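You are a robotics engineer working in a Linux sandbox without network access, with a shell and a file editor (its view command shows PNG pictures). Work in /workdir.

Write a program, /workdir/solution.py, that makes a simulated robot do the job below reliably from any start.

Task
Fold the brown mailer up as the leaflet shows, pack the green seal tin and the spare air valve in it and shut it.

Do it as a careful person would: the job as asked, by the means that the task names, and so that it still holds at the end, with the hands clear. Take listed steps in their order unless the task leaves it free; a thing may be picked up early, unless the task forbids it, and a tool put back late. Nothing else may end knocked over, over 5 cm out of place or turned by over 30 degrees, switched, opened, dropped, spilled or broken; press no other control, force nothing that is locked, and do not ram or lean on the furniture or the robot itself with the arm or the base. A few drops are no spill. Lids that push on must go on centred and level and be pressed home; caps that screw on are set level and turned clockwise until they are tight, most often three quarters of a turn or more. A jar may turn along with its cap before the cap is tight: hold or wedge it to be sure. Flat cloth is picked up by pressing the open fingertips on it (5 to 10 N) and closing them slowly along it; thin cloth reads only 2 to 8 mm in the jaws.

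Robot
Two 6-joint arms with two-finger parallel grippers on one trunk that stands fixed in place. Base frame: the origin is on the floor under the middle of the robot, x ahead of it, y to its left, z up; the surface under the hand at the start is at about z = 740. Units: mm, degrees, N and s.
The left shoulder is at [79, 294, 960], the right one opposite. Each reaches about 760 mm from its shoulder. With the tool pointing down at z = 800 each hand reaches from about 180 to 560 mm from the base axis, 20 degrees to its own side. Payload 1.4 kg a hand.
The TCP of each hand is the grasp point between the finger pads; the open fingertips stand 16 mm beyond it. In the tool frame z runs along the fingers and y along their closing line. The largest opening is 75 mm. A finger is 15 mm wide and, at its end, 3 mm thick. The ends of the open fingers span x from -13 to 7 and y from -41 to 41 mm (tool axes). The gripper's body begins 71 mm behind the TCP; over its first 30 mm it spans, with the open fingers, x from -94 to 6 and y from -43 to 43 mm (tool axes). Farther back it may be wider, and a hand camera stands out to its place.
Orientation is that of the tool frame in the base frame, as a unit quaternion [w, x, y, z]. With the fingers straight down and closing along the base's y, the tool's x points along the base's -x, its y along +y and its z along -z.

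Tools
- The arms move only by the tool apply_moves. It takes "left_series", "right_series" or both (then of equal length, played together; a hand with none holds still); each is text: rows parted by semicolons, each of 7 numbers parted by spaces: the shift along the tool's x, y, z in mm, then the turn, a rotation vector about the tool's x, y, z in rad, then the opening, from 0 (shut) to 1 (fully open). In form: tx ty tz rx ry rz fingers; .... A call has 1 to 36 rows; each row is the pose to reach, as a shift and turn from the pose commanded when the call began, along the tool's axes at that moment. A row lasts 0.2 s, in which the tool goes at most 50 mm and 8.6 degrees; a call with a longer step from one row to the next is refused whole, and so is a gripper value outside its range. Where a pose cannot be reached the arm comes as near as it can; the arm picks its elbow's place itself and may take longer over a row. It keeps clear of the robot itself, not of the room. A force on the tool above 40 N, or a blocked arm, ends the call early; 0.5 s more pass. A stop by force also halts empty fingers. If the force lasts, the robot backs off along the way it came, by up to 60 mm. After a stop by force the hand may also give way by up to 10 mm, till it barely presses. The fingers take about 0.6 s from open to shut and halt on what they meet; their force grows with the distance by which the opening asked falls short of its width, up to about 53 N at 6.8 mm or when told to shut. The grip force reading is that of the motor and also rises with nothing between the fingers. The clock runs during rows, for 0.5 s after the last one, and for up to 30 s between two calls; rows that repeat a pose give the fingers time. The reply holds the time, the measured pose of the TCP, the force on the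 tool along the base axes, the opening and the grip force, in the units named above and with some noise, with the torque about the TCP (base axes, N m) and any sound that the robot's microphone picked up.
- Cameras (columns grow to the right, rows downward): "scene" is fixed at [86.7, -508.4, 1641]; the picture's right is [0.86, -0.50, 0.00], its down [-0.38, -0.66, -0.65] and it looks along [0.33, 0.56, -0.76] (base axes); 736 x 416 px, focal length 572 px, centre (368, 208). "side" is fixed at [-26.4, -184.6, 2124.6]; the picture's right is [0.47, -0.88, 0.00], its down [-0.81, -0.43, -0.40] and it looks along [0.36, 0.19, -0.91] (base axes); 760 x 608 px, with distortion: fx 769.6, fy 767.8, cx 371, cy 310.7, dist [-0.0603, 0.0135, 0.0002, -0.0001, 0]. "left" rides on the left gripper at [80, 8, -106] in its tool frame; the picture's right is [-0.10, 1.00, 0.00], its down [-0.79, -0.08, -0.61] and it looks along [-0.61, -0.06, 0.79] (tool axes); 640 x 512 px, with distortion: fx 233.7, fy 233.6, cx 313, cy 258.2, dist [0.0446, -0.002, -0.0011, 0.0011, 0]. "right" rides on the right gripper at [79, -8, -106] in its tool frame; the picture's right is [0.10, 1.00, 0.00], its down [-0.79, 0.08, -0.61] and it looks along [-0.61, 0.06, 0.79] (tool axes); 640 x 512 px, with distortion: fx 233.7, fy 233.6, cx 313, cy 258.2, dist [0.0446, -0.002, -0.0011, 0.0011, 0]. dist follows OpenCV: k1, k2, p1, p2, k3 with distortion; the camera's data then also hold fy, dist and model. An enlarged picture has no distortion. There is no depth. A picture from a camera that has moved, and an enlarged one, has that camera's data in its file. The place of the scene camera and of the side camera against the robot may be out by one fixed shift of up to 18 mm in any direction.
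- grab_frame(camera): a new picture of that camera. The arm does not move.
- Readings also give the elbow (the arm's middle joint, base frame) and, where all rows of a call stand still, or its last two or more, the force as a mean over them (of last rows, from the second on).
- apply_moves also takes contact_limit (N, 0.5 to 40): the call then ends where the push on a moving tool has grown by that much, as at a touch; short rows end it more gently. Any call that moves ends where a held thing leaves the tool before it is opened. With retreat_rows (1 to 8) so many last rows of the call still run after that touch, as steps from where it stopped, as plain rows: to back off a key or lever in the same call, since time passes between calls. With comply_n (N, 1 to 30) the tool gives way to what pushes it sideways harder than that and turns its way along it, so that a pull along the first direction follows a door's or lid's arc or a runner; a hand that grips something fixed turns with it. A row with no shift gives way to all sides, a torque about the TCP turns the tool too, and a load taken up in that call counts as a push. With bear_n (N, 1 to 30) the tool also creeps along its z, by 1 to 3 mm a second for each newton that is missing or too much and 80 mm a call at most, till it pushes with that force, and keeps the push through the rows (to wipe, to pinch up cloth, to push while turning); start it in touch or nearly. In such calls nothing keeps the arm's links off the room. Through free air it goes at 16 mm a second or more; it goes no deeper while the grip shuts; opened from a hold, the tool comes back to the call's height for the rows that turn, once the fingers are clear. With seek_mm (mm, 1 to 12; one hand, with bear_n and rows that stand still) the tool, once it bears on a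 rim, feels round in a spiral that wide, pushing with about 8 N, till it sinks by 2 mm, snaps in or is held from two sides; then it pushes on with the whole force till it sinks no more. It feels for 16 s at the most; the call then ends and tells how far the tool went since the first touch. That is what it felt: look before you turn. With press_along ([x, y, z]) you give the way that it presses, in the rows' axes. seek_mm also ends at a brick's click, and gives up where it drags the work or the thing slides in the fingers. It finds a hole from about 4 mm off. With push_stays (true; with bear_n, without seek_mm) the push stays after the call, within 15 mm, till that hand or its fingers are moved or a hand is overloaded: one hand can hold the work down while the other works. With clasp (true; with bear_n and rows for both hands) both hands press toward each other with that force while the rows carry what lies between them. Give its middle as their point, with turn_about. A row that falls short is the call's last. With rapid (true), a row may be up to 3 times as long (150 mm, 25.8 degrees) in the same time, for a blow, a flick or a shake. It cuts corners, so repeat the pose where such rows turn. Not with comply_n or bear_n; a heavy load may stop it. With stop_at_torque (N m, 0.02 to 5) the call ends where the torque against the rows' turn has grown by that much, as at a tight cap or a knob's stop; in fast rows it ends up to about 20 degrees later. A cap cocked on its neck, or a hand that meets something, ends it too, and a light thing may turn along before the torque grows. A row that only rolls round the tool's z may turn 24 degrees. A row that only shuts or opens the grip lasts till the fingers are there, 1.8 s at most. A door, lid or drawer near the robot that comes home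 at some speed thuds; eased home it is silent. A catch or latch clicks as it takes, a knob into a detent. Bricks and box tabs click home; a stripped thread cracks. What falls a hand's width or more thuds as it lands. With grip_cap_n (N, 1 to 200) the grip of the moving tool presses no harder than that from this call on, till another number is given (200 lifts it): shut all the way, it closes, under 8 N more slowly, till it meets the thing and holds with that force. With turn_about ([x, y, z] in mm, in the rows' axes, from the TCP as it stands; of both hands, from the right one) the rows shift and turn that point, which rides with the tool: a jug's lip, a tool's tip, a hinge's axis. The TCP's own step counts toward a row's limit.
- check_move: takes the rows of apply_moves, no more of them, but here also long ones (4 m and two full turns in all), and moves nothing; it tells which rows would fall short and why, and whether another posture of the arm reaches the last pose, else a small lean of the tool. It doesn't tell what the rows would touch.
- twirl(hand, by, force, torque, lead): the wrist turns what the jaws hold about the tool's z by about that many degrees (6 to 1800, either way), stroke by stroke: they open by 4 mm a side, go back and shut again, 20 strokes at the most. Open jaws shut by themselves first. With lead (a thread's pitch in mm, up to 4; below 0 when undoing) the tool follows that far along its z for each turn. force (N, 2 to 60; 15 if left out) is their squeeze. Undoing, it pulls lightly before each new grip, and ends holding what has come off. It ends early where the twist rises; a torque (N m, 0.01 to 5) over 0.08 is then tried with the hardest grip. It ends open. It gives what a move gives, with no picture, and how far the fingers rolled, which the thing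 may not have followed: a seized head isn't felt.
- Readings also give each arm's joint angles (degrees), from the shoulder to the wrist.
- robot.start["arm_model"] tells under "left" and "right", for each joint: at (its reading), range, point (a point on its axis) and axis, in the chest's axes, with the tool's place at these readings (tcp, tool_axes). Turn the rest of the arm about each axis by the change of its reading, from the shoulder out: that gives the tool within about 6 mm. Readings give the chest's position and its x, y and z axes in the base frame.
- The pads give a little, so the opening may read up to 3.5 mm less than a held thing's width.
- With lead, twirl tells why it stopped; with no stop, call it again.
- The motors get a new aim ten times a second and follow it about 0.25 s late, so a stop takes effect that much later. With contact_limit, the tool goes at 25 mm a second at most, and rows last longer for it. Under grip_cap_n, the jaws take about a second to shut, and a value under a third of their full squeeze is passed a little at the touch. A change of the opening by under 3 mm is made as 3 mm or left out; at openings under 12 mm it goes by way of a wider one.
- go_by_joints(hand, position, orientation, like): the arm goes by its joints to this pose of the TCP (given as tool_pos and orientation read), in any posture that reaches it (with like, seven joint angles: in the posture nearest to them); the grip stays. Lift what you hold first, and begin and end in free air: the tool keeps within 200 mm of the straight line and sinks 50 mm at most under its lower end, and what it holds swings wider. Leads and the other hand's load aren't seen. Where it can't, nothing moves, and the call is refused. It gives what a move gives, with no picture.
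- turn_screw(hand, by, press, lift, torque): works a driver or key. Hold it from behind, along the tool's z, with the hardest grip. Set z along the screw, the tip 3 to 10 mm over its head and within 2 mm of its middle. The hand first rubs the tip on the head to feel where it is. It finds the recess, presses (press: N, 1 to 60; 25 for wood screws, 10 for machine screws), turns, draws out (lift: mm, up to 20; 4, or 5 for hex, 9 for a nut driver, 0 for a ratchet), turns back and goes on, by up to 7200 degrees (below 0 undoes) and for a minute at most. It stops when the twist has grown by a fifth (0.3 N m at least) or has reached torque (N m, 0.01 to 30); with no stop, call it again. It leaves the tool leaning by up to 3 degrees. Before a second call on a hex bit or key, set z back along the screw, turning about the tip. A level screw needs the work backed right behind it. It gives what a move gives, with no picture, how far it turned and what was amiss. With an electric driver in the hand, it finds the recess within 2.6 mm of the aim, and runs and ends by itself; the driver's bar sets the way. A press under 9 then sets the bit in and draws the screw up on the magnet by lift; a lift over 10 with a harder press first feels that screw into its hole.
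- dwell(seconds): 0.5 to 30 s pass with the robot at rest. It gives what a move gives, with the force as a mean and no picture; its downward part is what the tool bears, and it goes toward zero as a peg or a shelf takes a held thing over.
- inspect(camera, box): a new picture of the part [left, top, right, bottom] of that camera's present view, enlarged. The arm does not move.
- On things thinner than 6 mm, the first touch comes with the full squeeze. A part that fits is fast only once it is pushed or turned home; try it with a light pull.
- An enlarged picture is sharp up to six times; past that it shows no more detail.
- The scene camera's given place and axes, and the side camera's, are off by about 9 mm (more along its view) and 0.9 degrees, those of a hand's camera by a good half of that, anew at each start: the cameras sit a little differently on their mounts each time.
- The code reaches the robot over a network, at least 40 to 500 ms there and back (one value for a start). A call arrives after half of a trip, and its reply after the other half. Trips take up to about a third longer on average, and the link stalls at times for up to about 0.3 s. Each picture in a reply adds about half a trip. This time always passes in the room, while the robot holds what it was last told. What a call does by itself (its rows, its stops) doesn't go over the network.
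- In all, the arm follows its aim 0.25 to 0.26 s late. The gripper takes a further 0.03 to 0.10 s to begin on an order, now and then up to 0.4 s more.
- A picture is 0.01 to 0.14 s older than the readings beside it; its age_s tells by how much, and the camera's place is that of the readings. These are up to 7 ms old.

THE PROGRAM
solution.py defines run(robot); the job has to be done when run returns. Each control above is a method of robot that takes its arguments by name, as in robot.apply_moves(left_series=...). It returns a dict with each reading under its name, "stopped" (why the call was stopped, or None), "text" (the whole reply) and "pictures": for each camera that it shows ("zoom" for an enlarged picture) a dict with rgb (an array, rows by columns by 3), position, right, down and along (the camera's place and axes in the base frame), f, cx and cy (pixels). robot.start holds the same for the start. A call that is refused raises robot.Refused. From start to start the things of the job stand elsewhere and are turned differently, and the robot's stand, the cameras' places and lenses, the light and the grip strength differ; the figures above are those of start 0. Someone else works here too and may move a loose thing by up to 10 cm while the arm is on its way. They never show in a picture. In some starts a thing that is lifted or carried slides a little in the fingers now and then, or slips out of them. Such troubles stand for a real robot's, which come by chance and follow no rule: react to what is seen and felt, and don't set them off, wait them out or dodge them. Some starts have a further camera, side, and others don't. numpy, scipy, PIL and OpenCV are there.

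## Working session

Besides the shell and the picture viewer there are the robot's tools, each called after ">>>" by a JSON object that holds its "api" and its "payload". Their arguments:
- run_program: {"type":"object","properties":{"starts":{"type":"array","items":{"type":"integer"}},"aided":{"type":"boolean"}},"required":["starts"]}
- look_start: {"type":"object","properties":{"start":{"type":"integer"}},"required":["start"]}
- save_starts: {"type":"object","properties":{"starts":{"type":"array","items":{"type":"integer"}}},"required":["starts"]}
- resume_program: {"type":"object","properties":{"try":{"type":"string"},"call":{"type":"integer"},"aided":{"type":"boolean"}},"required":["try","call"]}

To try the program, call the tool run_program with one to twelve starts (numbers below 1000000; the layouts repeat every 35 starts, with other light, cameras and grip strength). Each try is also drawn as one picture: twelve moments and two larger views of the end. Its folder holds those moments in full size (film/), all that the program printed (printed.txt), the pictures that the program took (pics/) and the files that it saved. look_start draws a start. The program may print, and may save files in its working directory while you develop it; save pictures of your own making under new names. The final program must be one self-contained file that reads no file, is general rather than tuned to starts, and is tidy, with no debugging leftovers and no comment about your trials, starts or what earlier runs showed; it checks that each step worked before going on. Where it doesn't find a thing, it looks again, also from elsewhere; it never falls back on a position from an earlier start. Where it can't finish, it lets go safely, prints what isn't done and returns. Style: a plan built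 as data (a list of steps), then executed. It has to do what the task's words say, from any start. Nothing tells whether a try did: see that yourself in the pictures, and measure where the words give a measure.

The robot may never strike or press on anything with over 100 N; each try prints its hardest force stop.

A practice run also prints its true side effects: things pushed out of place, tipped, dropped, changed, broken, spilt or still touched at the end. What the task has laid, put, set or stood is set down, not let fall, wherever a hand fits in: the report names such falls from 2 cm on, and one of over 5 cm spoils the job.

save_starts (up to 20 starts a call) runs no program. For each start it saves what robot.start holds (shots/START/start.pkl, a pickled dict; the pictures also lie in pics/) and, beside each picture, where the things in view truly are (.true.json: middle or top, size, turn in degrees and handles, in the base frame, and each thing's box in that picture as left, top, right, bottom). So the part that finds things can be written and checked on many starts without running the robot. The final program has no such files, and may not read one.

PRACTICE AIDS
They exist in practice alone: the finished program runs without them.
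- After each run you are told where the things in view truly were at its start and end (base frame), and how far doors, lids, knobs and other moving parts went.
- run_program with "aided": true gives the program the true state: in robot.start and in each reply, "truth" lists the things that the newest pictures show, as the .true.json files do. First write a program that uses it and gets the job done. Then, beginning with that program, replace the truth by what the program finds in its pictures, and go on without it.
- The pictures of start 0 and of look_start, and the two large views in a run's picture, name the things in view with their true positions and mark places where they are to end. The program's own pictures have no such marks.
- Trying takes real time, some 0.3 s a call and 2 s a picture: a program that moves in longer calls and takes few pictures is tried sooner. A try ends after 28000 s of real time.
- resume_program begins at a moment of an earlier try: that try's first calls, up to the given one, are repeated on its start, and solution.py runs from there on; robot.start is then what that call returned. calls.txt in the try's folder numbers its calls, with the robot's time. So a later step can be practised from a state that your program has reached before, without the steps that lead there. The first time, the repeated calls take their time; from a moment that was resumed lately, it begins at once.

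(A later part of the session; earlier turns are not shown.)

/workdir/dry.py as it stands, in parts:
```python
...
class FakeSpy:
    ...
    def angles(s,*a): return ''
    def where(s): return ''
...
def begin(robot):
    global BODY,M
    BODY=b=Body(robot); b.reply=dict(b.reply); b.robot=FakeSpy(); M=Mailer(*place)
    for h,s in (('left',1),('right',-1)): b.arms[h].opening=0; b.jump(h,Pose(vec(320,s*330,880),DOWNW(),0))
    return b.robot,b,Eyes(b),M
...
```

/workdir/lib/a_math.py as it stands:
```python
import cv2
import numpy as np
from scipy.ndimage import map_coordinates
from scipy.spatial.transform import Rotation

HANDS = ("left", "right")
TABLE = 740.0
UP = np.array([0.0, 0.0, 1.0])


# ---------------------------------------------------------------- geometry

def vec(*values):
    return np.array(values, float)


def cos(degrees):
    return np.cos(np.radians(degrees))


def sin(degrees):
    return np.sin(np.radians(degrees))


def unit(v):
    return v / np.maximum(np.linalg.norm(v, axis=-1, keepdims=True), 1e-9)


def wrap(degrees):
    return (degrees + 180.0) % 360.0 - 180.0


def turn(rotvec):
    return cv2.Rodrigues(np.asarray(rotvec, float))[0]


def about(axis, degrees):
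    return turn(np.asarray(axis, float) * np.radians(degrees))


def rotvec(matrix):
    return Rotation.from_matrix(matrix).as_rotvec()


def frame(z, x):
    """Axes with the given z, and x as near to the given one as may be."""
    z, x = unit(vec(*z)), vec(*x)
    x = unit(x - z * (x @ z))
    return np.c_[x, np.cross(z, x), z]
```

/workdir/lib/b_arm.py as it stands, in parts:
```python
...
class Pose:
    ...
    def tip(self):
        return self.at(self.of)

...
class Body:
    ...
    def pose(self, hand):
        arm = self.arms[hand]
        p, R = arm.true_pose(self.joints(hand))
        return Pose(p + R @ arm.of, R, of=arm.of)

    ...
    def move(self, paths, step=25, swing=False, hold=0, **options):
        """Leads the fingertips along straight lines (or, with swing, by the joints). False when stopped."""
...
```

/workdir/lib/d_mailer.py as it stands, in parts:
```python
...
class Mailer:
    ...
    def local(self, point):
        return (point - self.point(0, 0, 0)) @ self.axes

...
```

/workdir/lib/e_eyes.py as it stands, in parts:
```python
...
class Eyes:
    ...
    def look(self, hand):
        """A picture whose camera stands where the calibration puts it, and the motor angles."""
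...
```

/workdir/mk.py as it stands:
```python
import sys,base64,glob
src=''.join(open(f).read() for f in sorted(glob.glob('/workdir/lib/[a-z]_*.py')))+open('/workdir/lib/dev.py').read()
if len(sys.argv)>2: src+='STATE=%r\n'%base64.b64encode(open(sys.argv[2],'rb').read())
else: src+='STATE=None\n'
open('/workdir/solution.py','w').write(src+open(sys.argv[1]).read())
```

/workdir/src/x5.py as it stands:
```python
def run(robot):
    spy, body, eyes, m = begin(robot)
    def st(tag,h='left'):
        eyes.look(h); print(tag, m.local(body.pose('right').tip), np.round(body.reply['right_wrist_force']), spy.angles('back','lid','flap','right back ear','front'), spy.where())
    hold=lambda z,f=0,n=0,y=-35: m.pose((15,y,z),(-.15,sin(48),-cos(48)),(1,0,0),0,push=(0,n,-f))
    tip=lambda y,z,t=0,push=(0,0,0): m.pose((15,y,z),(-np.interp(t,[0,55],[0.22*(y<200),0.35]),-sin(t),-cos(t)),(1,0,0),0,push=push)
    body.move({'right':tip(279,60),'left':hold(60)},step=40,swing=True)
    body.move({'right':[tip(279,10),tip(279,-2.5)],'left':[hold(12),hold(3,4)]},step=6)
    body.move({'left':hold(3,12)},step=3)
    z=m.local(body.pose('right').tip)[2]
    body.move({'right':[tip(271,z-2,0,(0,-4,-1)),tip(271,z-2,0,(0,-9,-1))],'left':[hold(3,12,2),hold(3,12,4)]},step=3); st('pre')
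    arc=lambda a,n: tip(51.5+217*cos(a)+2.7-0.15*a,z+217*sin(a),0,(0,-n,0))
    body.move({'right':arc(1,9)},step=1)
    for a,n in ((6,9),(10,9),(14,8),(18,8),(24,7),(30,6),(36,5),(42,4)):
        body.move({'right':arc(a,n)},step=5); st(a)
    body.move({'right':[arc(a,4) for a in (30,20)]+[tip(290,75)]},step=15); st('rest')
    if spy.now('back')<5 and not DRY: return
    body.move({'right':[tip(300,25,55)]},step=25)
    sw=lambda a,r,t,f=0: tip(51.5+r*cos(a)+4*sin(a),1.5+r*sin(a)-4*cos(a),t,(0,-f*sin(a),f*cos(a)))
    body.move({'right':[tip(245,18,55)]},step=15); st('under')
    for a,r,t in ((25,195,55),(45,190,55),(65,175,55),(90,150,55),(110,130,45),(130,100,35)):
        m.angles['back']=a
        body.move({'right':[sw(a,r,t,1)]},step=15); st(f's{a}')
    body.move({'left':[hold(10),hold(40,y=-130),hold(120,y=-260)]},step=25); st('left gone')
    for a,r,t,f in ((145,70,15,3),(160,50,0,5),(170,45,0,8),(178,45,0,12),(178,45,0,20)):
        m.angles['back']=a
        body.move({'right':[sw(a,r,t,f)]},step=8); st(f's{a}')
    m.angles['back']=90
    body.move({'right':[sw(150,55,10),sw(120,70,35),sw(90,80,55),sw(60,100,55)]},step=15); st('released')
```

```bash
cd /workdir && python3 - <<'EOF'
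s=open('src/x5.py').read()
a=s.index("    arc=lambda a,n:"); b=s.index("    sw=lambda")
s=s[:a]+'''    arc=lambda a,n: m.pose((15,51.5+217*cos(a)-0.15*a,z+217*sin(a)),(0,sin(1.2*a),-cos(1.2*a)),(1,0,0),0,of=vec(-1,-3,16),push=(0,-n*cos(a),-n*sin(a)+1))
    body.move({'right':arc(1,9)},step=1)
    for a,n in ((10,8),(18,7),(24,7),(30,7),(36,7)):
        body.move({'right':arc(a,n)},step=6); st(a)
    body.move({'right':[arc(a,5) for a in (28,20)]+[tip(295,75)]},step=15); st('rest')
    body.move({'right':[tip(300,15,45),tip(285,1,45)]},step=20)
'''+s[b:]
s=s.replace("    body.move({'right':[tip(245,18,55)]},step=15); st('under')","    body.move({'right':[tip(250,1,45,(0,-2,0))]},step=10); st('under')")
s=s.replace("((25,195,55),","((12,200,50),(25,195,55),")
open('src/x5.py','w').write(s)
EOF
python3 mk.py src/x5.py runs/032_start17/ck_cal.pkl && python3 dry.py 478 32 -171; python3 -c "
exec(open('lib/a_math.py').read()); print(frame((0,0,-1),(1,0,0)))"
```

```text
  DRY run 655 rtipz -4 
  DRY run 657 rtipz -4 
  DRY run 659 rJ -13 J4 row 3/4
  DRY run 659 rJ -19 J4 row 3/4
  DRY run 660 rJ -8 J4 row 0/9
dry time 47.2
[[ 1.  0.  0.]
 [ 0. -1.  0.]
 [ 0.  0. -1.]]
```

```bash
cd /workdir && sed -i 's/of=vec(-1,-3,16)/of=vec(-1,3,16)/; s/\[0.22\*(y<200),0.35\]/[0.22*(y<200),0.35 if y<200 else .6]/; s/\[tip(300,15,45),tip(285,1,45)\]/[tip(290,15,40),tip(280,1,40)]/; s/tip(250,1,45,/tip(250,1,40,/' src/x5.py && python3 mk.py src/x5.py runs/032_start17/ck_cal.pkl && python3 dry.py 478 32 -171
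```

```text
  DRY run 655 rtipz -4 
  DRY run 659 rJ -10 J4 row 3/4
  DRY run 659 rJ -19 J4 row 3/4
  DRY run 660 rJ -8 J4 row 0/9
  DRY run 661 rtipz -3 
  DRY run 663 rtipz -3 
dry time 46.2
```

>>> {"api": "resume_program", "payload": {"try": "032_start17", "call": 32, "aided": true}}

```text
start 17: the program ran to its end; ended at 120 s after 49 calls; force stops 3, the hardest at 46 N; side effects: none; picture: runs/034_start17/film.png
truly, at the start (base frame, mm): brown mailer middle [478.0, 32.0, 741.0], turned -171.0 degrees; green seal tin middle [373.0, 213.0, 748.0], turned -3.0 degrees; brown mailer inside top [479.0, 28.0, 743.0], turned -171.0 degrees; spare air valve middle [382.0, -257.0, 749.0], turned 108.0 degrees; brown mailer right front ear middle [355.0, 95.0, 741.0], turned to -0.0 degrees (shut 90.0, open 0.0); brown mailer right lid wing middle [400.0, -144.0, 741.0], turned to 0.0 degrees (shut 90.0, open 0.0); brown mailer right back ear middle [379.0, -64.0, 741.0], turned to 0.0 degrees (shut 90.0, open 0.0); brown mailer front wall middle [466.0, 113.0, 741.0], turned to 0.0 degrees (shut 90.0, open 0.0); brown mailer right inner wall middle [290.0, 3.0, 741.0], turned to -0.0 degrees (shut 90.0, open 0.0); brown mailer right wall top middle [322.0, 8.0, 741.0], turned to -0.0 degrees (shut 90.0, open 0.0); brown mailer right outer wall middle [356.0, 13.0, 741.0], turned to -0.0 degrees (shut 90.0, open 0.0); brown mailer lid middle [503.0, -128.0, 741.0], turned to -0.0 degrees (shut 90.0, open 0.0); brown mailer back wall middle [491.0, -49.0, 741.0], turned to -0.0 degrees (shut 90.0, open 0.0); brown mailer tuck flap middle [515.0, -204.0, 741.0], turned to -0.0 degrees (shut 90.0, open 0.0); brown mailer left front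 ear middle [577.0, 129.0, 741.0], turned to -0.0 degrees (shut 90.0, open 0.0); brown mailer left outer wall middle [601.0, 51.0, 741.0], turned to -0.0 degrees (shut 90.0, open 0.0)
truly, at the end (base frame, mm): brown mailer middle [467.0, 121.0, 747.0], turned -171.0 degrees; green seal tin middle [367.0, 242.0, 748.0], turned -6.0 degrees; brown mailer inside top [467.0, 117.0, 748.0], turned -171.0 degrees; spare air valve middle [382.0, -257.0, 749.0], turned 108.0 degrees; brown mailer lid middle [482.0, 19.0, 805.0], turned to 85.6 degrees (shut 90.0, open 0.0); brown mailer right lid wing middle [380.0, 1.0, 805.0], turned to -6.5 degrees (shut 90.0, open 0.0); brown mailer tuck flap middle [480.0, 31.0, 881.0], turned to 1.2 degrees (shut 90.0, open 0.0); brown mailer back wall middle [479.0, 41.0, 749.0], turned to 19.0 degrees (shut 90.0, open 0.0); brown mailer front wall middle [454.0, 201.0, 755.0], turned to 0.9 degrees (shut 90.0, open 0.0); brown mailer left lid wing middle [586.0, 31.0, 806.0], turned to -9.2 degrees (shut 90.0, open 0.0); brown mailer right back ear middle [367.0, 25.0, 748.0], turned to 0.6 degrees (shut 90.0, open 0.0); brown mailer right front ear middle [343.0, 183.0, 755.0], turned to -0.0 degrees (shut 90.0, open 0.0); brown mailer left front ear middle [566.0, 217.0, 755.0], turned to -0.0 degrees (shut 90.0, open 0.0); brown mailer left back ear middle [590.0, 59.0, 748.0], turned to 0.0 degrees (shut 90.0, open 0.0); brown mailer right outer wall middle [344.0, 102.0, 747.0], turned to 0.6 degrees (shut 90.0, open 0.0); brown mailer right wall top middle [311.0, 97.0, 747.0], turned to -0.0 degrees (shut 90.0, open 0.0)
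truly, parts that move: brown mailer right front ear turns from 90 (shut) to 0 (open) degrees: -0 at the start, -0 to -0 on the way, -0 at the end; brown mailer right lid wing turns from 90 (shut) to 0 (open) degrees: 0 at the start, -19.8 to 0 on the way, -6.5 at the end; brown mailer right back ear turns from 90 (shut) to 0 (open) degrees: 0 at the start, 0 to 0.6 on the way, 0.6 at the end; brown mailer front wall turns from 90 (shut) to 0 (open) degrees: 0 at the start, 0 to 3.3 on the way, 0.9 at the end; brown mailer right inner wall turns from 90 (shut) to 0 (open) degrees: -0 at the start, -0 to -0 on the way, -0 at the end; brown mailer right wall top turns from 90 (shut) to 0 (open) degrees: -0 at the start, -0 to -0 on the way, -0 at the end; brown mailer right outer wall turns from 90 (shut) to 0 (open) degrees: -0 at the start, -0 to 3.6 on the way, 0.6 at the end; brown mailer lid turns from 90 (shut) to 0 (open) degrees: -0 at the start, -0 to 144.6 on the way, 85.6 at the end
37.5  99.2] [ -9. -10.   1.] back=12 lid=19 flap=7 RBE=0 front=0 [478.0, 32.0, 741.0] -171.0
   LIMIT right joint 4 [ 26.8  78.2  13.  105.7 -39.3  29.5]
   SHORT 47 right hand out of reach, approached as far as the arm can: row 3 (row 3: joint 4 at its end (1 is at the shoulder); short by 6.0 mm and 2.0 degrees)
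36 [ 24.  219.5  93.7] [11.  6. -2.] back=0 lid=3 flap=0 RBE=0 front=1 [478.0, 32.0, 741.0] -171.0
   LIMIT right joint 4 [ 24.6  71.6  26.3  94.9 -35.4  25.3]
rest [  8.7 300.4  54.2] [-11.  -0.   0.] back=0 lid=3 flap=0 RBE=0 front=1 [478.0, 31.0, 741.0] -171.0
   STOP 51 stopped in row 9 (right hand): the force on the tool passed its limit at 42 N (the readings are from after the
under [ 15.  257.4   2.2] [  1. -12.   9.] back=-0 lid=4 flap=0 RBE=0 front=1 [477.0, 38.0, 741.0] -171.0
s12 [ 17.7 249.5  32.5] [ 6. -4. -4.] back=4 lid=8 flap=0 RBE=0 front=1 [477.0, 45.0, 742.0] -172.0
s25 [ 16.6 233.4  73.9] [ 6. -4. -3.] back=10 lid=15 flap=3 RBE=0 front=1 [476.0, 47.0, 742.0] -171.0
s45 [  9.5 191.  127.8] [-6.  0.  1.] back=20 lid=21 flap=5 RBE=0 front=3 [477.0, 49.0, 744.0] -170.0
s65 [ 17.1 128.  151.7] [ 8. -2. -2.] back=40 lid=21 flap=3 RBE=0 front=3 [477.0, 50.0, 745.0] -170.0
s90 [ 19.1  56.  142. ] [ 1. -1.  3.] back=52 lid=18 flap=2 RBE=0 front=1 [471.0, 101.0, 742.0] -171.0
s110 [ 16.6   5.9 124.3] [-7. -3.  4.] back=25 lid=76 flap=1 RBE=0 front=1 [468.0, 117.0, 741.0] -169.0
s130 [ 16.4 -12.4  75.6] [-7. -5.  4.] back=20 lid=107 flap=1 RBE=0 front=1 [468.0, 117.0, 741.0] -169.0
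left gone [ 16.4 -10.7  73.7] [-6. -3.  4.] back=20 lid=106 flap=1 RBE=0 front=1 [468.0, 117.0, 741.0] -169.0
s145 [ 14.3 -11.1  41.3] [-6. -6.  9.] back=20 lid=137 flap=1 RBE=0 front=1 [469.0, 114.0, 759.0] -169.0
s160 [16.5 -9.2 28.2] [-3. -2. 28.] back=19 lid=142 flap=1 RBE=0 front=1 [469.0, 114.0, 759.0] -169.0
s170 [15.9 -1.2 17.5] [-6. -4. 37.] back=19 lid=144 flap=1 RBE=0 front=1 [469.0, 114.0, 759.0] -169.0
   STOP 76 stopped in row 1 (right hand): the force on the tool passed its limit at 45 N (the readings are from after the
s178 [11.9 -5.1 28.5] [ 2.  1. 15.] back=19 lid=144 flap=1 RBE=0 front=1 [469.0, 114.0, 759.0] -169.0
   STOP 78 stopped in row 4 (right hand): the force on the tool passed its limit at 46 N (the readings are from after the
s178 [12.2 -6.1 28.1] [ 2.  1. 16.] back=19 lid=145 flap=1 RBE=1 front=1 [469.0, 114.0, 759.0] -169.0
released [ 16.7 107.5  75.3] [ 0.  0. -4.] back=19 lid=86 flap=1 RBE=1 front=1 [467.0, 121.0, 747.0] -171.0
```

```bash
cd /workdir && cat > src/x6.py <<'EOF'
def run(robot):
    spy, body, eyes, m = begin(robot)
    def st(tag,h='right'):
        eyes.look(h); print(tag, m.local(body.pose('right').tip), np.round(body.reply['right_wrist_force']), round(body.reply['left_wrist_force'][2]), spy.angles('back','lid','front','right front ear','left front ear'), spy.where())
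    hold=lambda x,y,z,f=0,n=0,t=20: m.pose((x,y,z),(sin(t),0.1,-cos(t)),(-.3,-1,0),0,push=(0,-n,-f))
    tip=lambda y,z,u=0,n=0,f=0,x=25,t=0: m.pose((x,y,z),(-sin(t),sin(u),-cos(u)*cos(t)),(1,0,0),0,of=vec(-1,-3,16),push=(0,n,-f))
    H=(10,85)
    body.move({'right':tip(-119,60),'left':hold(*H,60)},step=40,swing=True)
    body.move({'right':[tip(-119,10),tip(-119,-2.5)],'left':[hold(*H,12),hold(*H,3,4)]},step=6)
    body.move({'left':hold(*H,3,13)},step=3)
    z=m.local(body.pose('right').tip)[2]
    arc=lambda a,r=164.3,u=0,n=0,rad=0: tip(51.5-r*cos(a),z+r*sin(a),u,n+rad*cos(a),rad*sin(a))
    body.move({'right':[tip(-113,z-2,0,4,1),tip(-113,z-2,0,9,1)],'left':[hold(*H,3,13,1),hold(*H,3,13,3)]},step=3); st('pre')
    body.move({'right':arc(1.3,n=9)},step=1)
    body.move({'right':[arc(10,rad=8),arc(18,rad=7.5)]},step=5); st(18)
    body.move({'right':[arc(26,rad=7.5)]},step=5); st(26)
    body.move({'right':[arc(12,rad=4),arc(10,175)]},step=12); st('rest')
    body.move({'right':[tip(-119,8),tip(-119,z+1)]},step=8)
    body.move({'right':[tip(-110,z+1,0,4),arc(6,163,10,4),arc(14,158,30,3)]},step=5); st('2nd')
    for a in (30,45,58):
        body.move({'right':arc(a-4,145,35,1.5)},step=12); st(a)
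    body.move({'right':[arc(30,150,35),arc(12,160,35),tip(-98,8,35,x=45)]},step=15); st('wait')
    m.angles['back']=24
    body.move({'left':[hold(*H,25),hold(-15,5,50,t=30)]},step=15); st('off')
    body.move({'left':[hold(-15,10,12,t=30),hold(-15,10,3,4,t=30),hold(-15,10,3,13,t=30)]},step=5); st('pressed')
    sw=lambda a,r,u,t,f: tip(-51.5-r*cos(a)-2*sin(a),1.5+r*sin(a)-2*cos(a),u,f*sin(a),-f*cos(a),45,t)
    for a,r,u,t,f in ((25,45,35,0,3),(45,45,30,10,4),(70,42,15,20,4),(90,42,5,28,4)):
        body.move({'right':sw(a,r,u,t,f)},step=8); st(f's{a}')
    for a in (135,160,178,179):
        body.move({'right':[sw(k,42,5,33,4 if a<179 or k<a else 14) for k in np.linspace(90,a,5)]},step=10); st(f'a{a}')
        body.move({'right':[sw(k,46,5,33,0) for k in np.linspace(a,60,5)]},step=15); st('   rel')
EOF
python3 mk.py src/x6.py && python3 dry.py 403 -91 -87
```

```text
  DRY run 652 lJ -6 J3 row 14/15
  DRY run 653 lJ -6 J3 row 1/12
  DRY run 654 lJ -6 J3 row 0/3
  DRY run 657 rtipz -4 ; lJ -6 J3 row 0/5; hands 24 camera-j5 row 2/5
  DRY run 666 rtrunk 3 
  DRY run 668 lJ -6 J3 row 1/8
  DRY run 672 rtrunk 13 
  DRY run 675 hands 25 body-carriage row 0/9
  DRY run 674 hands 19 body-carriage row 10/11
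  DRY run 675 hands 18 body-carriage row 0/9
  DRY run 674 hands 18 body-carriage row 10/11
  DRY run 675 hands 17 body-carriage row 1/10
dry time 57.800000000000004
```

```bash
cd /workdir; ls; wc -l lib/*.py src/*.py; cat lib/a_math.py lib/b_arm.py
```

```text
calib.py
clear.py
dry.py
fingerfit.py
fingerfit2.py
fit2.py
geo.py
lib
mk.py
pics
rect.py
runs
sheet.py
shots
solution.py
src
start0
summ.py
v
   51 lib/a_math.py
  235 lib/b_arm.py
   99 lib/c_view.py
  113 lib/d_mailer.py
   80 lib/dev.py
   65 lib/e_eyes.py
   82 src/base0.py
   24 src/e1.py
   18 src/e2.py
   25 src/e3.py
   23 src/e4.py
   21 src/e5.py
   24 src/e6.py
   21 src/kin.py
    2 src/x1.py
   22 src/x2.py
   21 src/x3.py
   20 src/x4.py
   28 src/x5.py
   31 src/x6.py
 1005 total
import cv2
import numpy as np
from scipy.ndimage import map_coordinates
from scipy.spatial.transform import Rotation

HANDS = ("left", "right")
TABLE = 740.0
UP = np.array([0.0, 0.0, 1.0])


# ---------------------------------------------------------------- geometry

def vec(*values):
    return np.array(values, float)


def cos(degrees):
    return np.cos(np.radians(degrees))


def sin(degrees):
    return np.sin(np.radians(degrees))


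def unit(v):
    return v / np.maximum(np.linalg.norm(v, axis=-1, keepdims=True), 1e-9)


def wrap(degrees):
    return (degrees + 180.0) % 360.0 - 180.0


def turn(rotvec):
    return cv2.Rodrigues(np.asarray(rotvec, float))[0]


def about(axis, degrees):
    return turn(np.asarray(axis, float) * np.radians(degrees))


def rotvec(matrix):
    return Rotation.from_matrix(matrix).as_rotvec()


def frame(z, x):
    """Axes with the given z, and x as near to the given one as may be."""
    z, x = unit(vec(*z)), vec(*x)
    x = unit(x - z * (x @ z))
    return np.c_[x, np.cross(z, x), z]


# ---------------------------------------------------------------- the arms

UPPER_ARM, FOREARM, WRIST_LINK, SHOULDER_OFFSET, ELBOW_BEND = 264.0, 252.2, 74.1, 20.0, 13.8
WRIST_IN_TOOL = vec(-44, 0, -166.2)
TIP = vec(-1, 0, 16)
JOINT_LOW, JOINT_HIGH = vec(-140, -80, 20, -86, -84, -115), vec(140, 116, 170, 86, 84, 115)
FRICTION_LAG = vec(0.0, 0.35, 0.35, 0.75, 0.65, 0.7)
STIFFNESS = vec(300, 200, 200, 17, 17, 12)
# Joint offsets (degrees), give of shoulder, elbow and wrist under weight, tool offset (mm).
CALIBRATION_SPREAD = vec(1, 1.5, 1.5, 2.5, 2.5, 3, 0.3, 0.6, 0.8, 1.5, 1.5, 1.5)


class Arm:
    """Kinematics of one arm, with what is known of its errors. Joint angles are in degrees."""

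    def __init__(self, hand):
        self.hand = hand
        self.shoulder = vec(60, 300 if hand == "left" else -300, 960)
        self.calibration = np.zeros(len(CALIBRATION_SPREAD))
        self.mount = np.zeros(6)
        self.command = None
        self.aim = None
        self.of = TIP
        self.push = np.zeros(3)
        self.opening = 1.0
        self.lead = np.zeros(6)
        self.trim = np.zeros(6)

    def solve(self, p, R):
        w = p + R @ WRIST_IN_TOOL - self.shoulder
        yaw = np.degrees(np.arctan2(w[1], w[0]))
        out, across, z = vec(cos(yaw), sin(yaw), 0), vec(-sin(yaw), cos(yaw), 0), R[:, 2]
        lean = np.degrees(np.arctan2(z @ out, z[2])) % 360
        side = np.degrees(np.arcsin(np.clip(z @ across, -1, 1)))
        r, h = w @ out - SHOULDER_OFFSET - WRIST_LINK * sin(lean), w[2] - WRIST_LINK * cos(lean)
        bend = (r * r + h * h - UPPER_ARM ** 2 - FOREARM ** 2) / (2 * UPPER_ARM * FOREARM)
        elbow = np.degrees(np.arccos(np.clip(bend, -1, 1)))
        lift = np.degrees(np.arctan2(r, h) - np.arctan2(FOREARM * sin(elbow), UPPER_ARM + FOREARM * cos(elbow)))
        x = out * cos(lean) - UP * sin(lean)
        roll = np.degrees(np.arctan2(R[:, 0] @ np.cross(z, x), R[:, 0] @ x))
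        return vec(yaw, lift, elbow + ELBOW_BEND, lean - lift - elbow - ELBOW_BEND, side, roll)

    def chain(self, q):
        """The places of shoulder, elbow, forearm's end and wrist, and the tool's axes."""
        out, across = vec(cos(q[0]), sin(q[0]), 0), vec(-sin(q[0]), cos(q[0]), 0)
        points, lean = [self.shoulder + SHOULDER_OFFSET * out], q[1] + q[2] + q[3]
        for length, angle in ((UPPER_ARM, q[1]), (FOREARM, q[1] + q[2] - ELBOW_BEND), (WRIST_LINK, lean)):
            points.append(points[-1] + length * (out * sin(angle) + UP * cos(angle)))
        z = (out * sin(lean) + UP * cos(lean)) * cos(q[4]) + across * sin(q[4])
        x = out * cos(lean) - UP * sin(lean)
        x = x * cos(q[5]) + np.cross(z, x) * sin(q[5])
        return np.array(points), np.c_[x, np.cross(z, x), z]

    def forward(self, q):
        points, R = self.chain(q)
        return points[3] - R @ WRIST_IN_TOOL, R

    def error(self, q, calibration):
        points, R = self.chain(q)
        reach = (np.r_[points, [points[3] + 56 * R[:, 2]]] @ vec(cos(q[0]), sin(q[0]), 0)) / 100
        load = [sum(mass * (reach[at] - reach[joint]) for at, mass in ((1, 1.0), (2, 0.8), (4, 1.0)) if at > joint)
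                for joint in range(3)]
        return calibration[:6] + np.r_[0, calibration[6:9] * (load - vec(10, 4, 0)), 0, 0]

    def true_pose(self, q, calibration=None):
        """Where the tool really is when the motors read q."""
        calibration = self.calibration if calibration is None else calibration
        p, R = self.forward(q + self.error(q, calibration))
        return p + R @ calibration[9:], R

    def motors(self, p, R):
        """The motor readings at which the tool really is at this pose."""
        q = self.solve(p - R @ self.calibration[9:], R)
        return q - self.error(q - self.calibration[:6], self.calibration)

    def strain(self, q, push, of):
        """How far the soft joints must be sent beyond q for a point of the tool to push with this force."""
        if not push.any():
            return np.zeros(6)
        tips = np.array([p + R @ of for p, R in map(self.forward, [q, *(q + 0.1 * np.eye(6))])])
        torque = (tips[1:] - tips[0]) @ push / 1000 / np.radians(0.1)
        return np.degrees(torque / STIFFNESS)

    def slack(self, p, R):
        """Degrees left to the nearest joint limit."""
        q = self.motors(p, R)
        return min((q - JOINT_LOW).min(), (JOINT_HIGH - q).min())


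class Pose:
    """A tool pose in the base frame, the fingers' opening in mm (None keeps it) and the fingertip's push in N."""

    def __init__(self, point, axes, gap=None, of=TIP, push=(0, 0, 0)):
        self.p, self.R, self.gap, self.of, self.push = point - axes @ of, axes, gap, of, vec(*push)

    def at(self, of):
        return self.p + self.R @ of

    @property
    def tip(self):
        return self.at(self.of)

    def moved(self, shift=(0, 0, 0), gap=None, push=(0, 0, 0)):
        return Pose(self.tip + shift, self.R, self.gap if gap is None else gap, self.of, push)


class Body:
    """Moves both arms through true poses and keeps their readings."""

    def __init__(self, robot):
        self.robot = robot
        self.arms = {hand: Arm(hand) for hand in HANDS}
        self.reply = robot.start
        for hand, arm in self.arms.items():
            arm.opening = self.gap(hand) / 75
            self.resync(hand)

    def reading(self, hand):
        w, x, y, z = self.reply[hand + "_orientation"]
        return vec(*self.reply[hand + "_tool_pos"]), Rotation.from_quat([x, y, z, w]).as_matrix()

    def joints(self, hand):
        return self.arms[hand].solve(*self.reading(hand))

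    def pose(self, hand):
        arm = self.arms[hand]
        p, R = arm.true_pose(self.joints(hand))
        return Pose(p + R @ arm.of, R, of=arm.of)

    def aimed(self, hand):
        arm = self.arms[hand]
        p, R = arm.true_pose(arm.aim)
        return Pose(p + R @ arm.of, R, of=arm.of, push=arm.push)

    def lag(self, hand):
        """How far the fingertip stands from where it was sent."""
        return self.pose(hand).tip - self.aimed(hand).tip

    def gap(self, hand):
        return self.reply[hand + "_finger_gap"]

    def resync(self, hand):
        arm = self.arms[hand]
        arm.command, arm.aim = self.reading(hand), self.joints(hand)
        arm.lead, arm.push = np.zeros(6), np.zeros(3)

    def jump(self, hand, pose):
        """Goes to a pose in free air by the joints, which also fixes the commanded pose."""
        arm = self.arms[hand]
        q = arm.motors(pose.p, pose.R)
        p, R = arm.forward(q)
        x, y, z, w = Rotation.from_matrix(R).as_quat()
        self.reply = self.robot.go_by_joints(hand=hand, position=[float(v) for v in p],
                                             orientation=[float(v) for v in (w, x, y, z)])
        arm.command, arm.aim, arm.lead, arm.push = (p, R), q, np.zeros(6), np.zeros(3)

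    def rows(self, paths, step, swing):
        """Cuts the paths into rows of joint angles and openings, played together."""
        now = {hand: (self.aimed(hand), self.arms[hand].opening) for hand in paths}
        rows = {hand: [] for hand in paths}
        for i in range(max(map(len, paths.values()))):
            legs, count = {}, 1
            for hand, path in paths.items():
                (a, opening), b, arm = now[hand], path[min(i, len(path) - 1)], self.arms[hand]
                qa, qb = arm.motors(a.p, a.R), arm.motors(b.p, b.R)
                turned = rotvec(a.R.T @ b.R)
                way, angle = np.linalg.norm(b.tip - a.at(b.of)), np.degrees(np.linalg.norm(turned))
                if swing:
                    stations = [arm.forward(qa + f * (qb - qa)) for f in np.linspace(0, 1, 7)]
                    way = 6 * max(np.linalg.norm(v[0] - u[0]) for u, v in zip(stations, stations[1:]))
                    angle = 6 * np.degrees(max(np.linalg.norm(rotvec(u[1].T @ v[1])) for u, v in zip(stations, stations[1:])))
                change = np.linalg.norm(b.push - a.push)
                count = max(count, int(np.ceil(max(way / step, angle / 6.5, change / (4 + step / 4)))))
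                now[hand] = b, opening if b.gap is None else b.gap / 75
                legs[hand] = a, b, qa, qb, turned, opening
            for hand, (a, b, qa, qb, turned, opening) in legs.items():
                for f in np.arange(1, count + 1) / count:
                    at = Pose(a.at(b.of) + f * (b.tip - a.at(b.of)), a.R @ turn(f * turned), of=b.of)
                    q = qa + f * (qb - qa) if swing else self.arms[hand].motors(at.p, at.R)
                    rows[hand].append((q, opening + f * (now[hand][1] - opening), a.push + f * (b.push - a.push), b.of))
        return rows

    def move(self, paths, step=25, swing=False, hold=0, **options):
        """Leads the fingertips along straight lines (or, with swing, by the joints). False when stopped."""
        paths = {hand: path if isinstance(path, list) else [path] for hand, path in paths.items()}
        rows = {hand: row + row[-1:] * hold for hand, row in self.rows(paths, step, swing).items()}
        sent = {}
        for hand, row in rows.items():
            arm, sent[hand] = self.arms[hand], []
            before, lead = arm.aim, arm.lead
            for q, opening, push, arm.of in row:
                lead = np.clip(lead + 3 * (q - before), -FRICTION_LAG, FRICTION_LAG)
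                sent[hand].append((arm.forward(q + lead + arm.trim + arm.strain(q, push, arm.of)), opening, q, lead, push))
                before = q
        return self.play(sent, options)

    def play(self, sent, options):
        while any(sent.values()):
            count = min(36, *map(len, sent.values()))
            for hand, row in sent.items():
                R0 = self.arms[hand].command[1]
                count = min([count] + [i for i in range(1, count) if np.trace(R0.T @ row[i][0][1]) < -0.6])
            series = {}
            for hand, row in sent.items():
                p0, R0 = self.arms[hand].command
                lines, last = [], (p0, R0)
                for (p, R), opening, *_ in row[:count]:
                    shift, turned = p - last[0], rotvec(last[1].T @ R)
                    part = min(1, 49 / (np.linalg.norm(shift) + 1e-9), 0.148 / (np.linalg.norm(turned) + 1e-9))
                    last = last[0] + part * shift, last[1] @ turn(part * turned)
                    numbers = *(R0.T @ (last[0] - p0)), *rotvec(R0.T @ last[1]), np.clip(opening, 0, 1)
                    lines.append(" ".join(f"{v:.5f}" for v in numbers))
                series[hand + "_series"] = "; ".join(lines)
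                arm = self.arms[hand]
                arm.command, (_, arm.opening, arm.aim, arm.lead, arm.push) = last, row[count - 1]
                sent[hand] = row[count:]
            self.reply = self.robot.apply_moves(**series, **options)
            if self.reply["stopped"]:
                for hand in sent:
                    self.resync(hand)
                return False
        return True

    def settle(self, *hands, within=1.0):
        """Trims the commands till the free fingertips stand where they were sent."""
        for _ in range(4):
            off = [hand for hand in hands if np.linalg.norm(self.lag(hand)) > within]
            if not off:
                return
            for hand in off:
                arm = self.arms[hand]
                arm.trim = np.clip(arm.trim + 0.9 * (arm.aim - self.joints(hand)), -3, 3)
            self.move({hand: self.aimed(hand) for hand in off})
```

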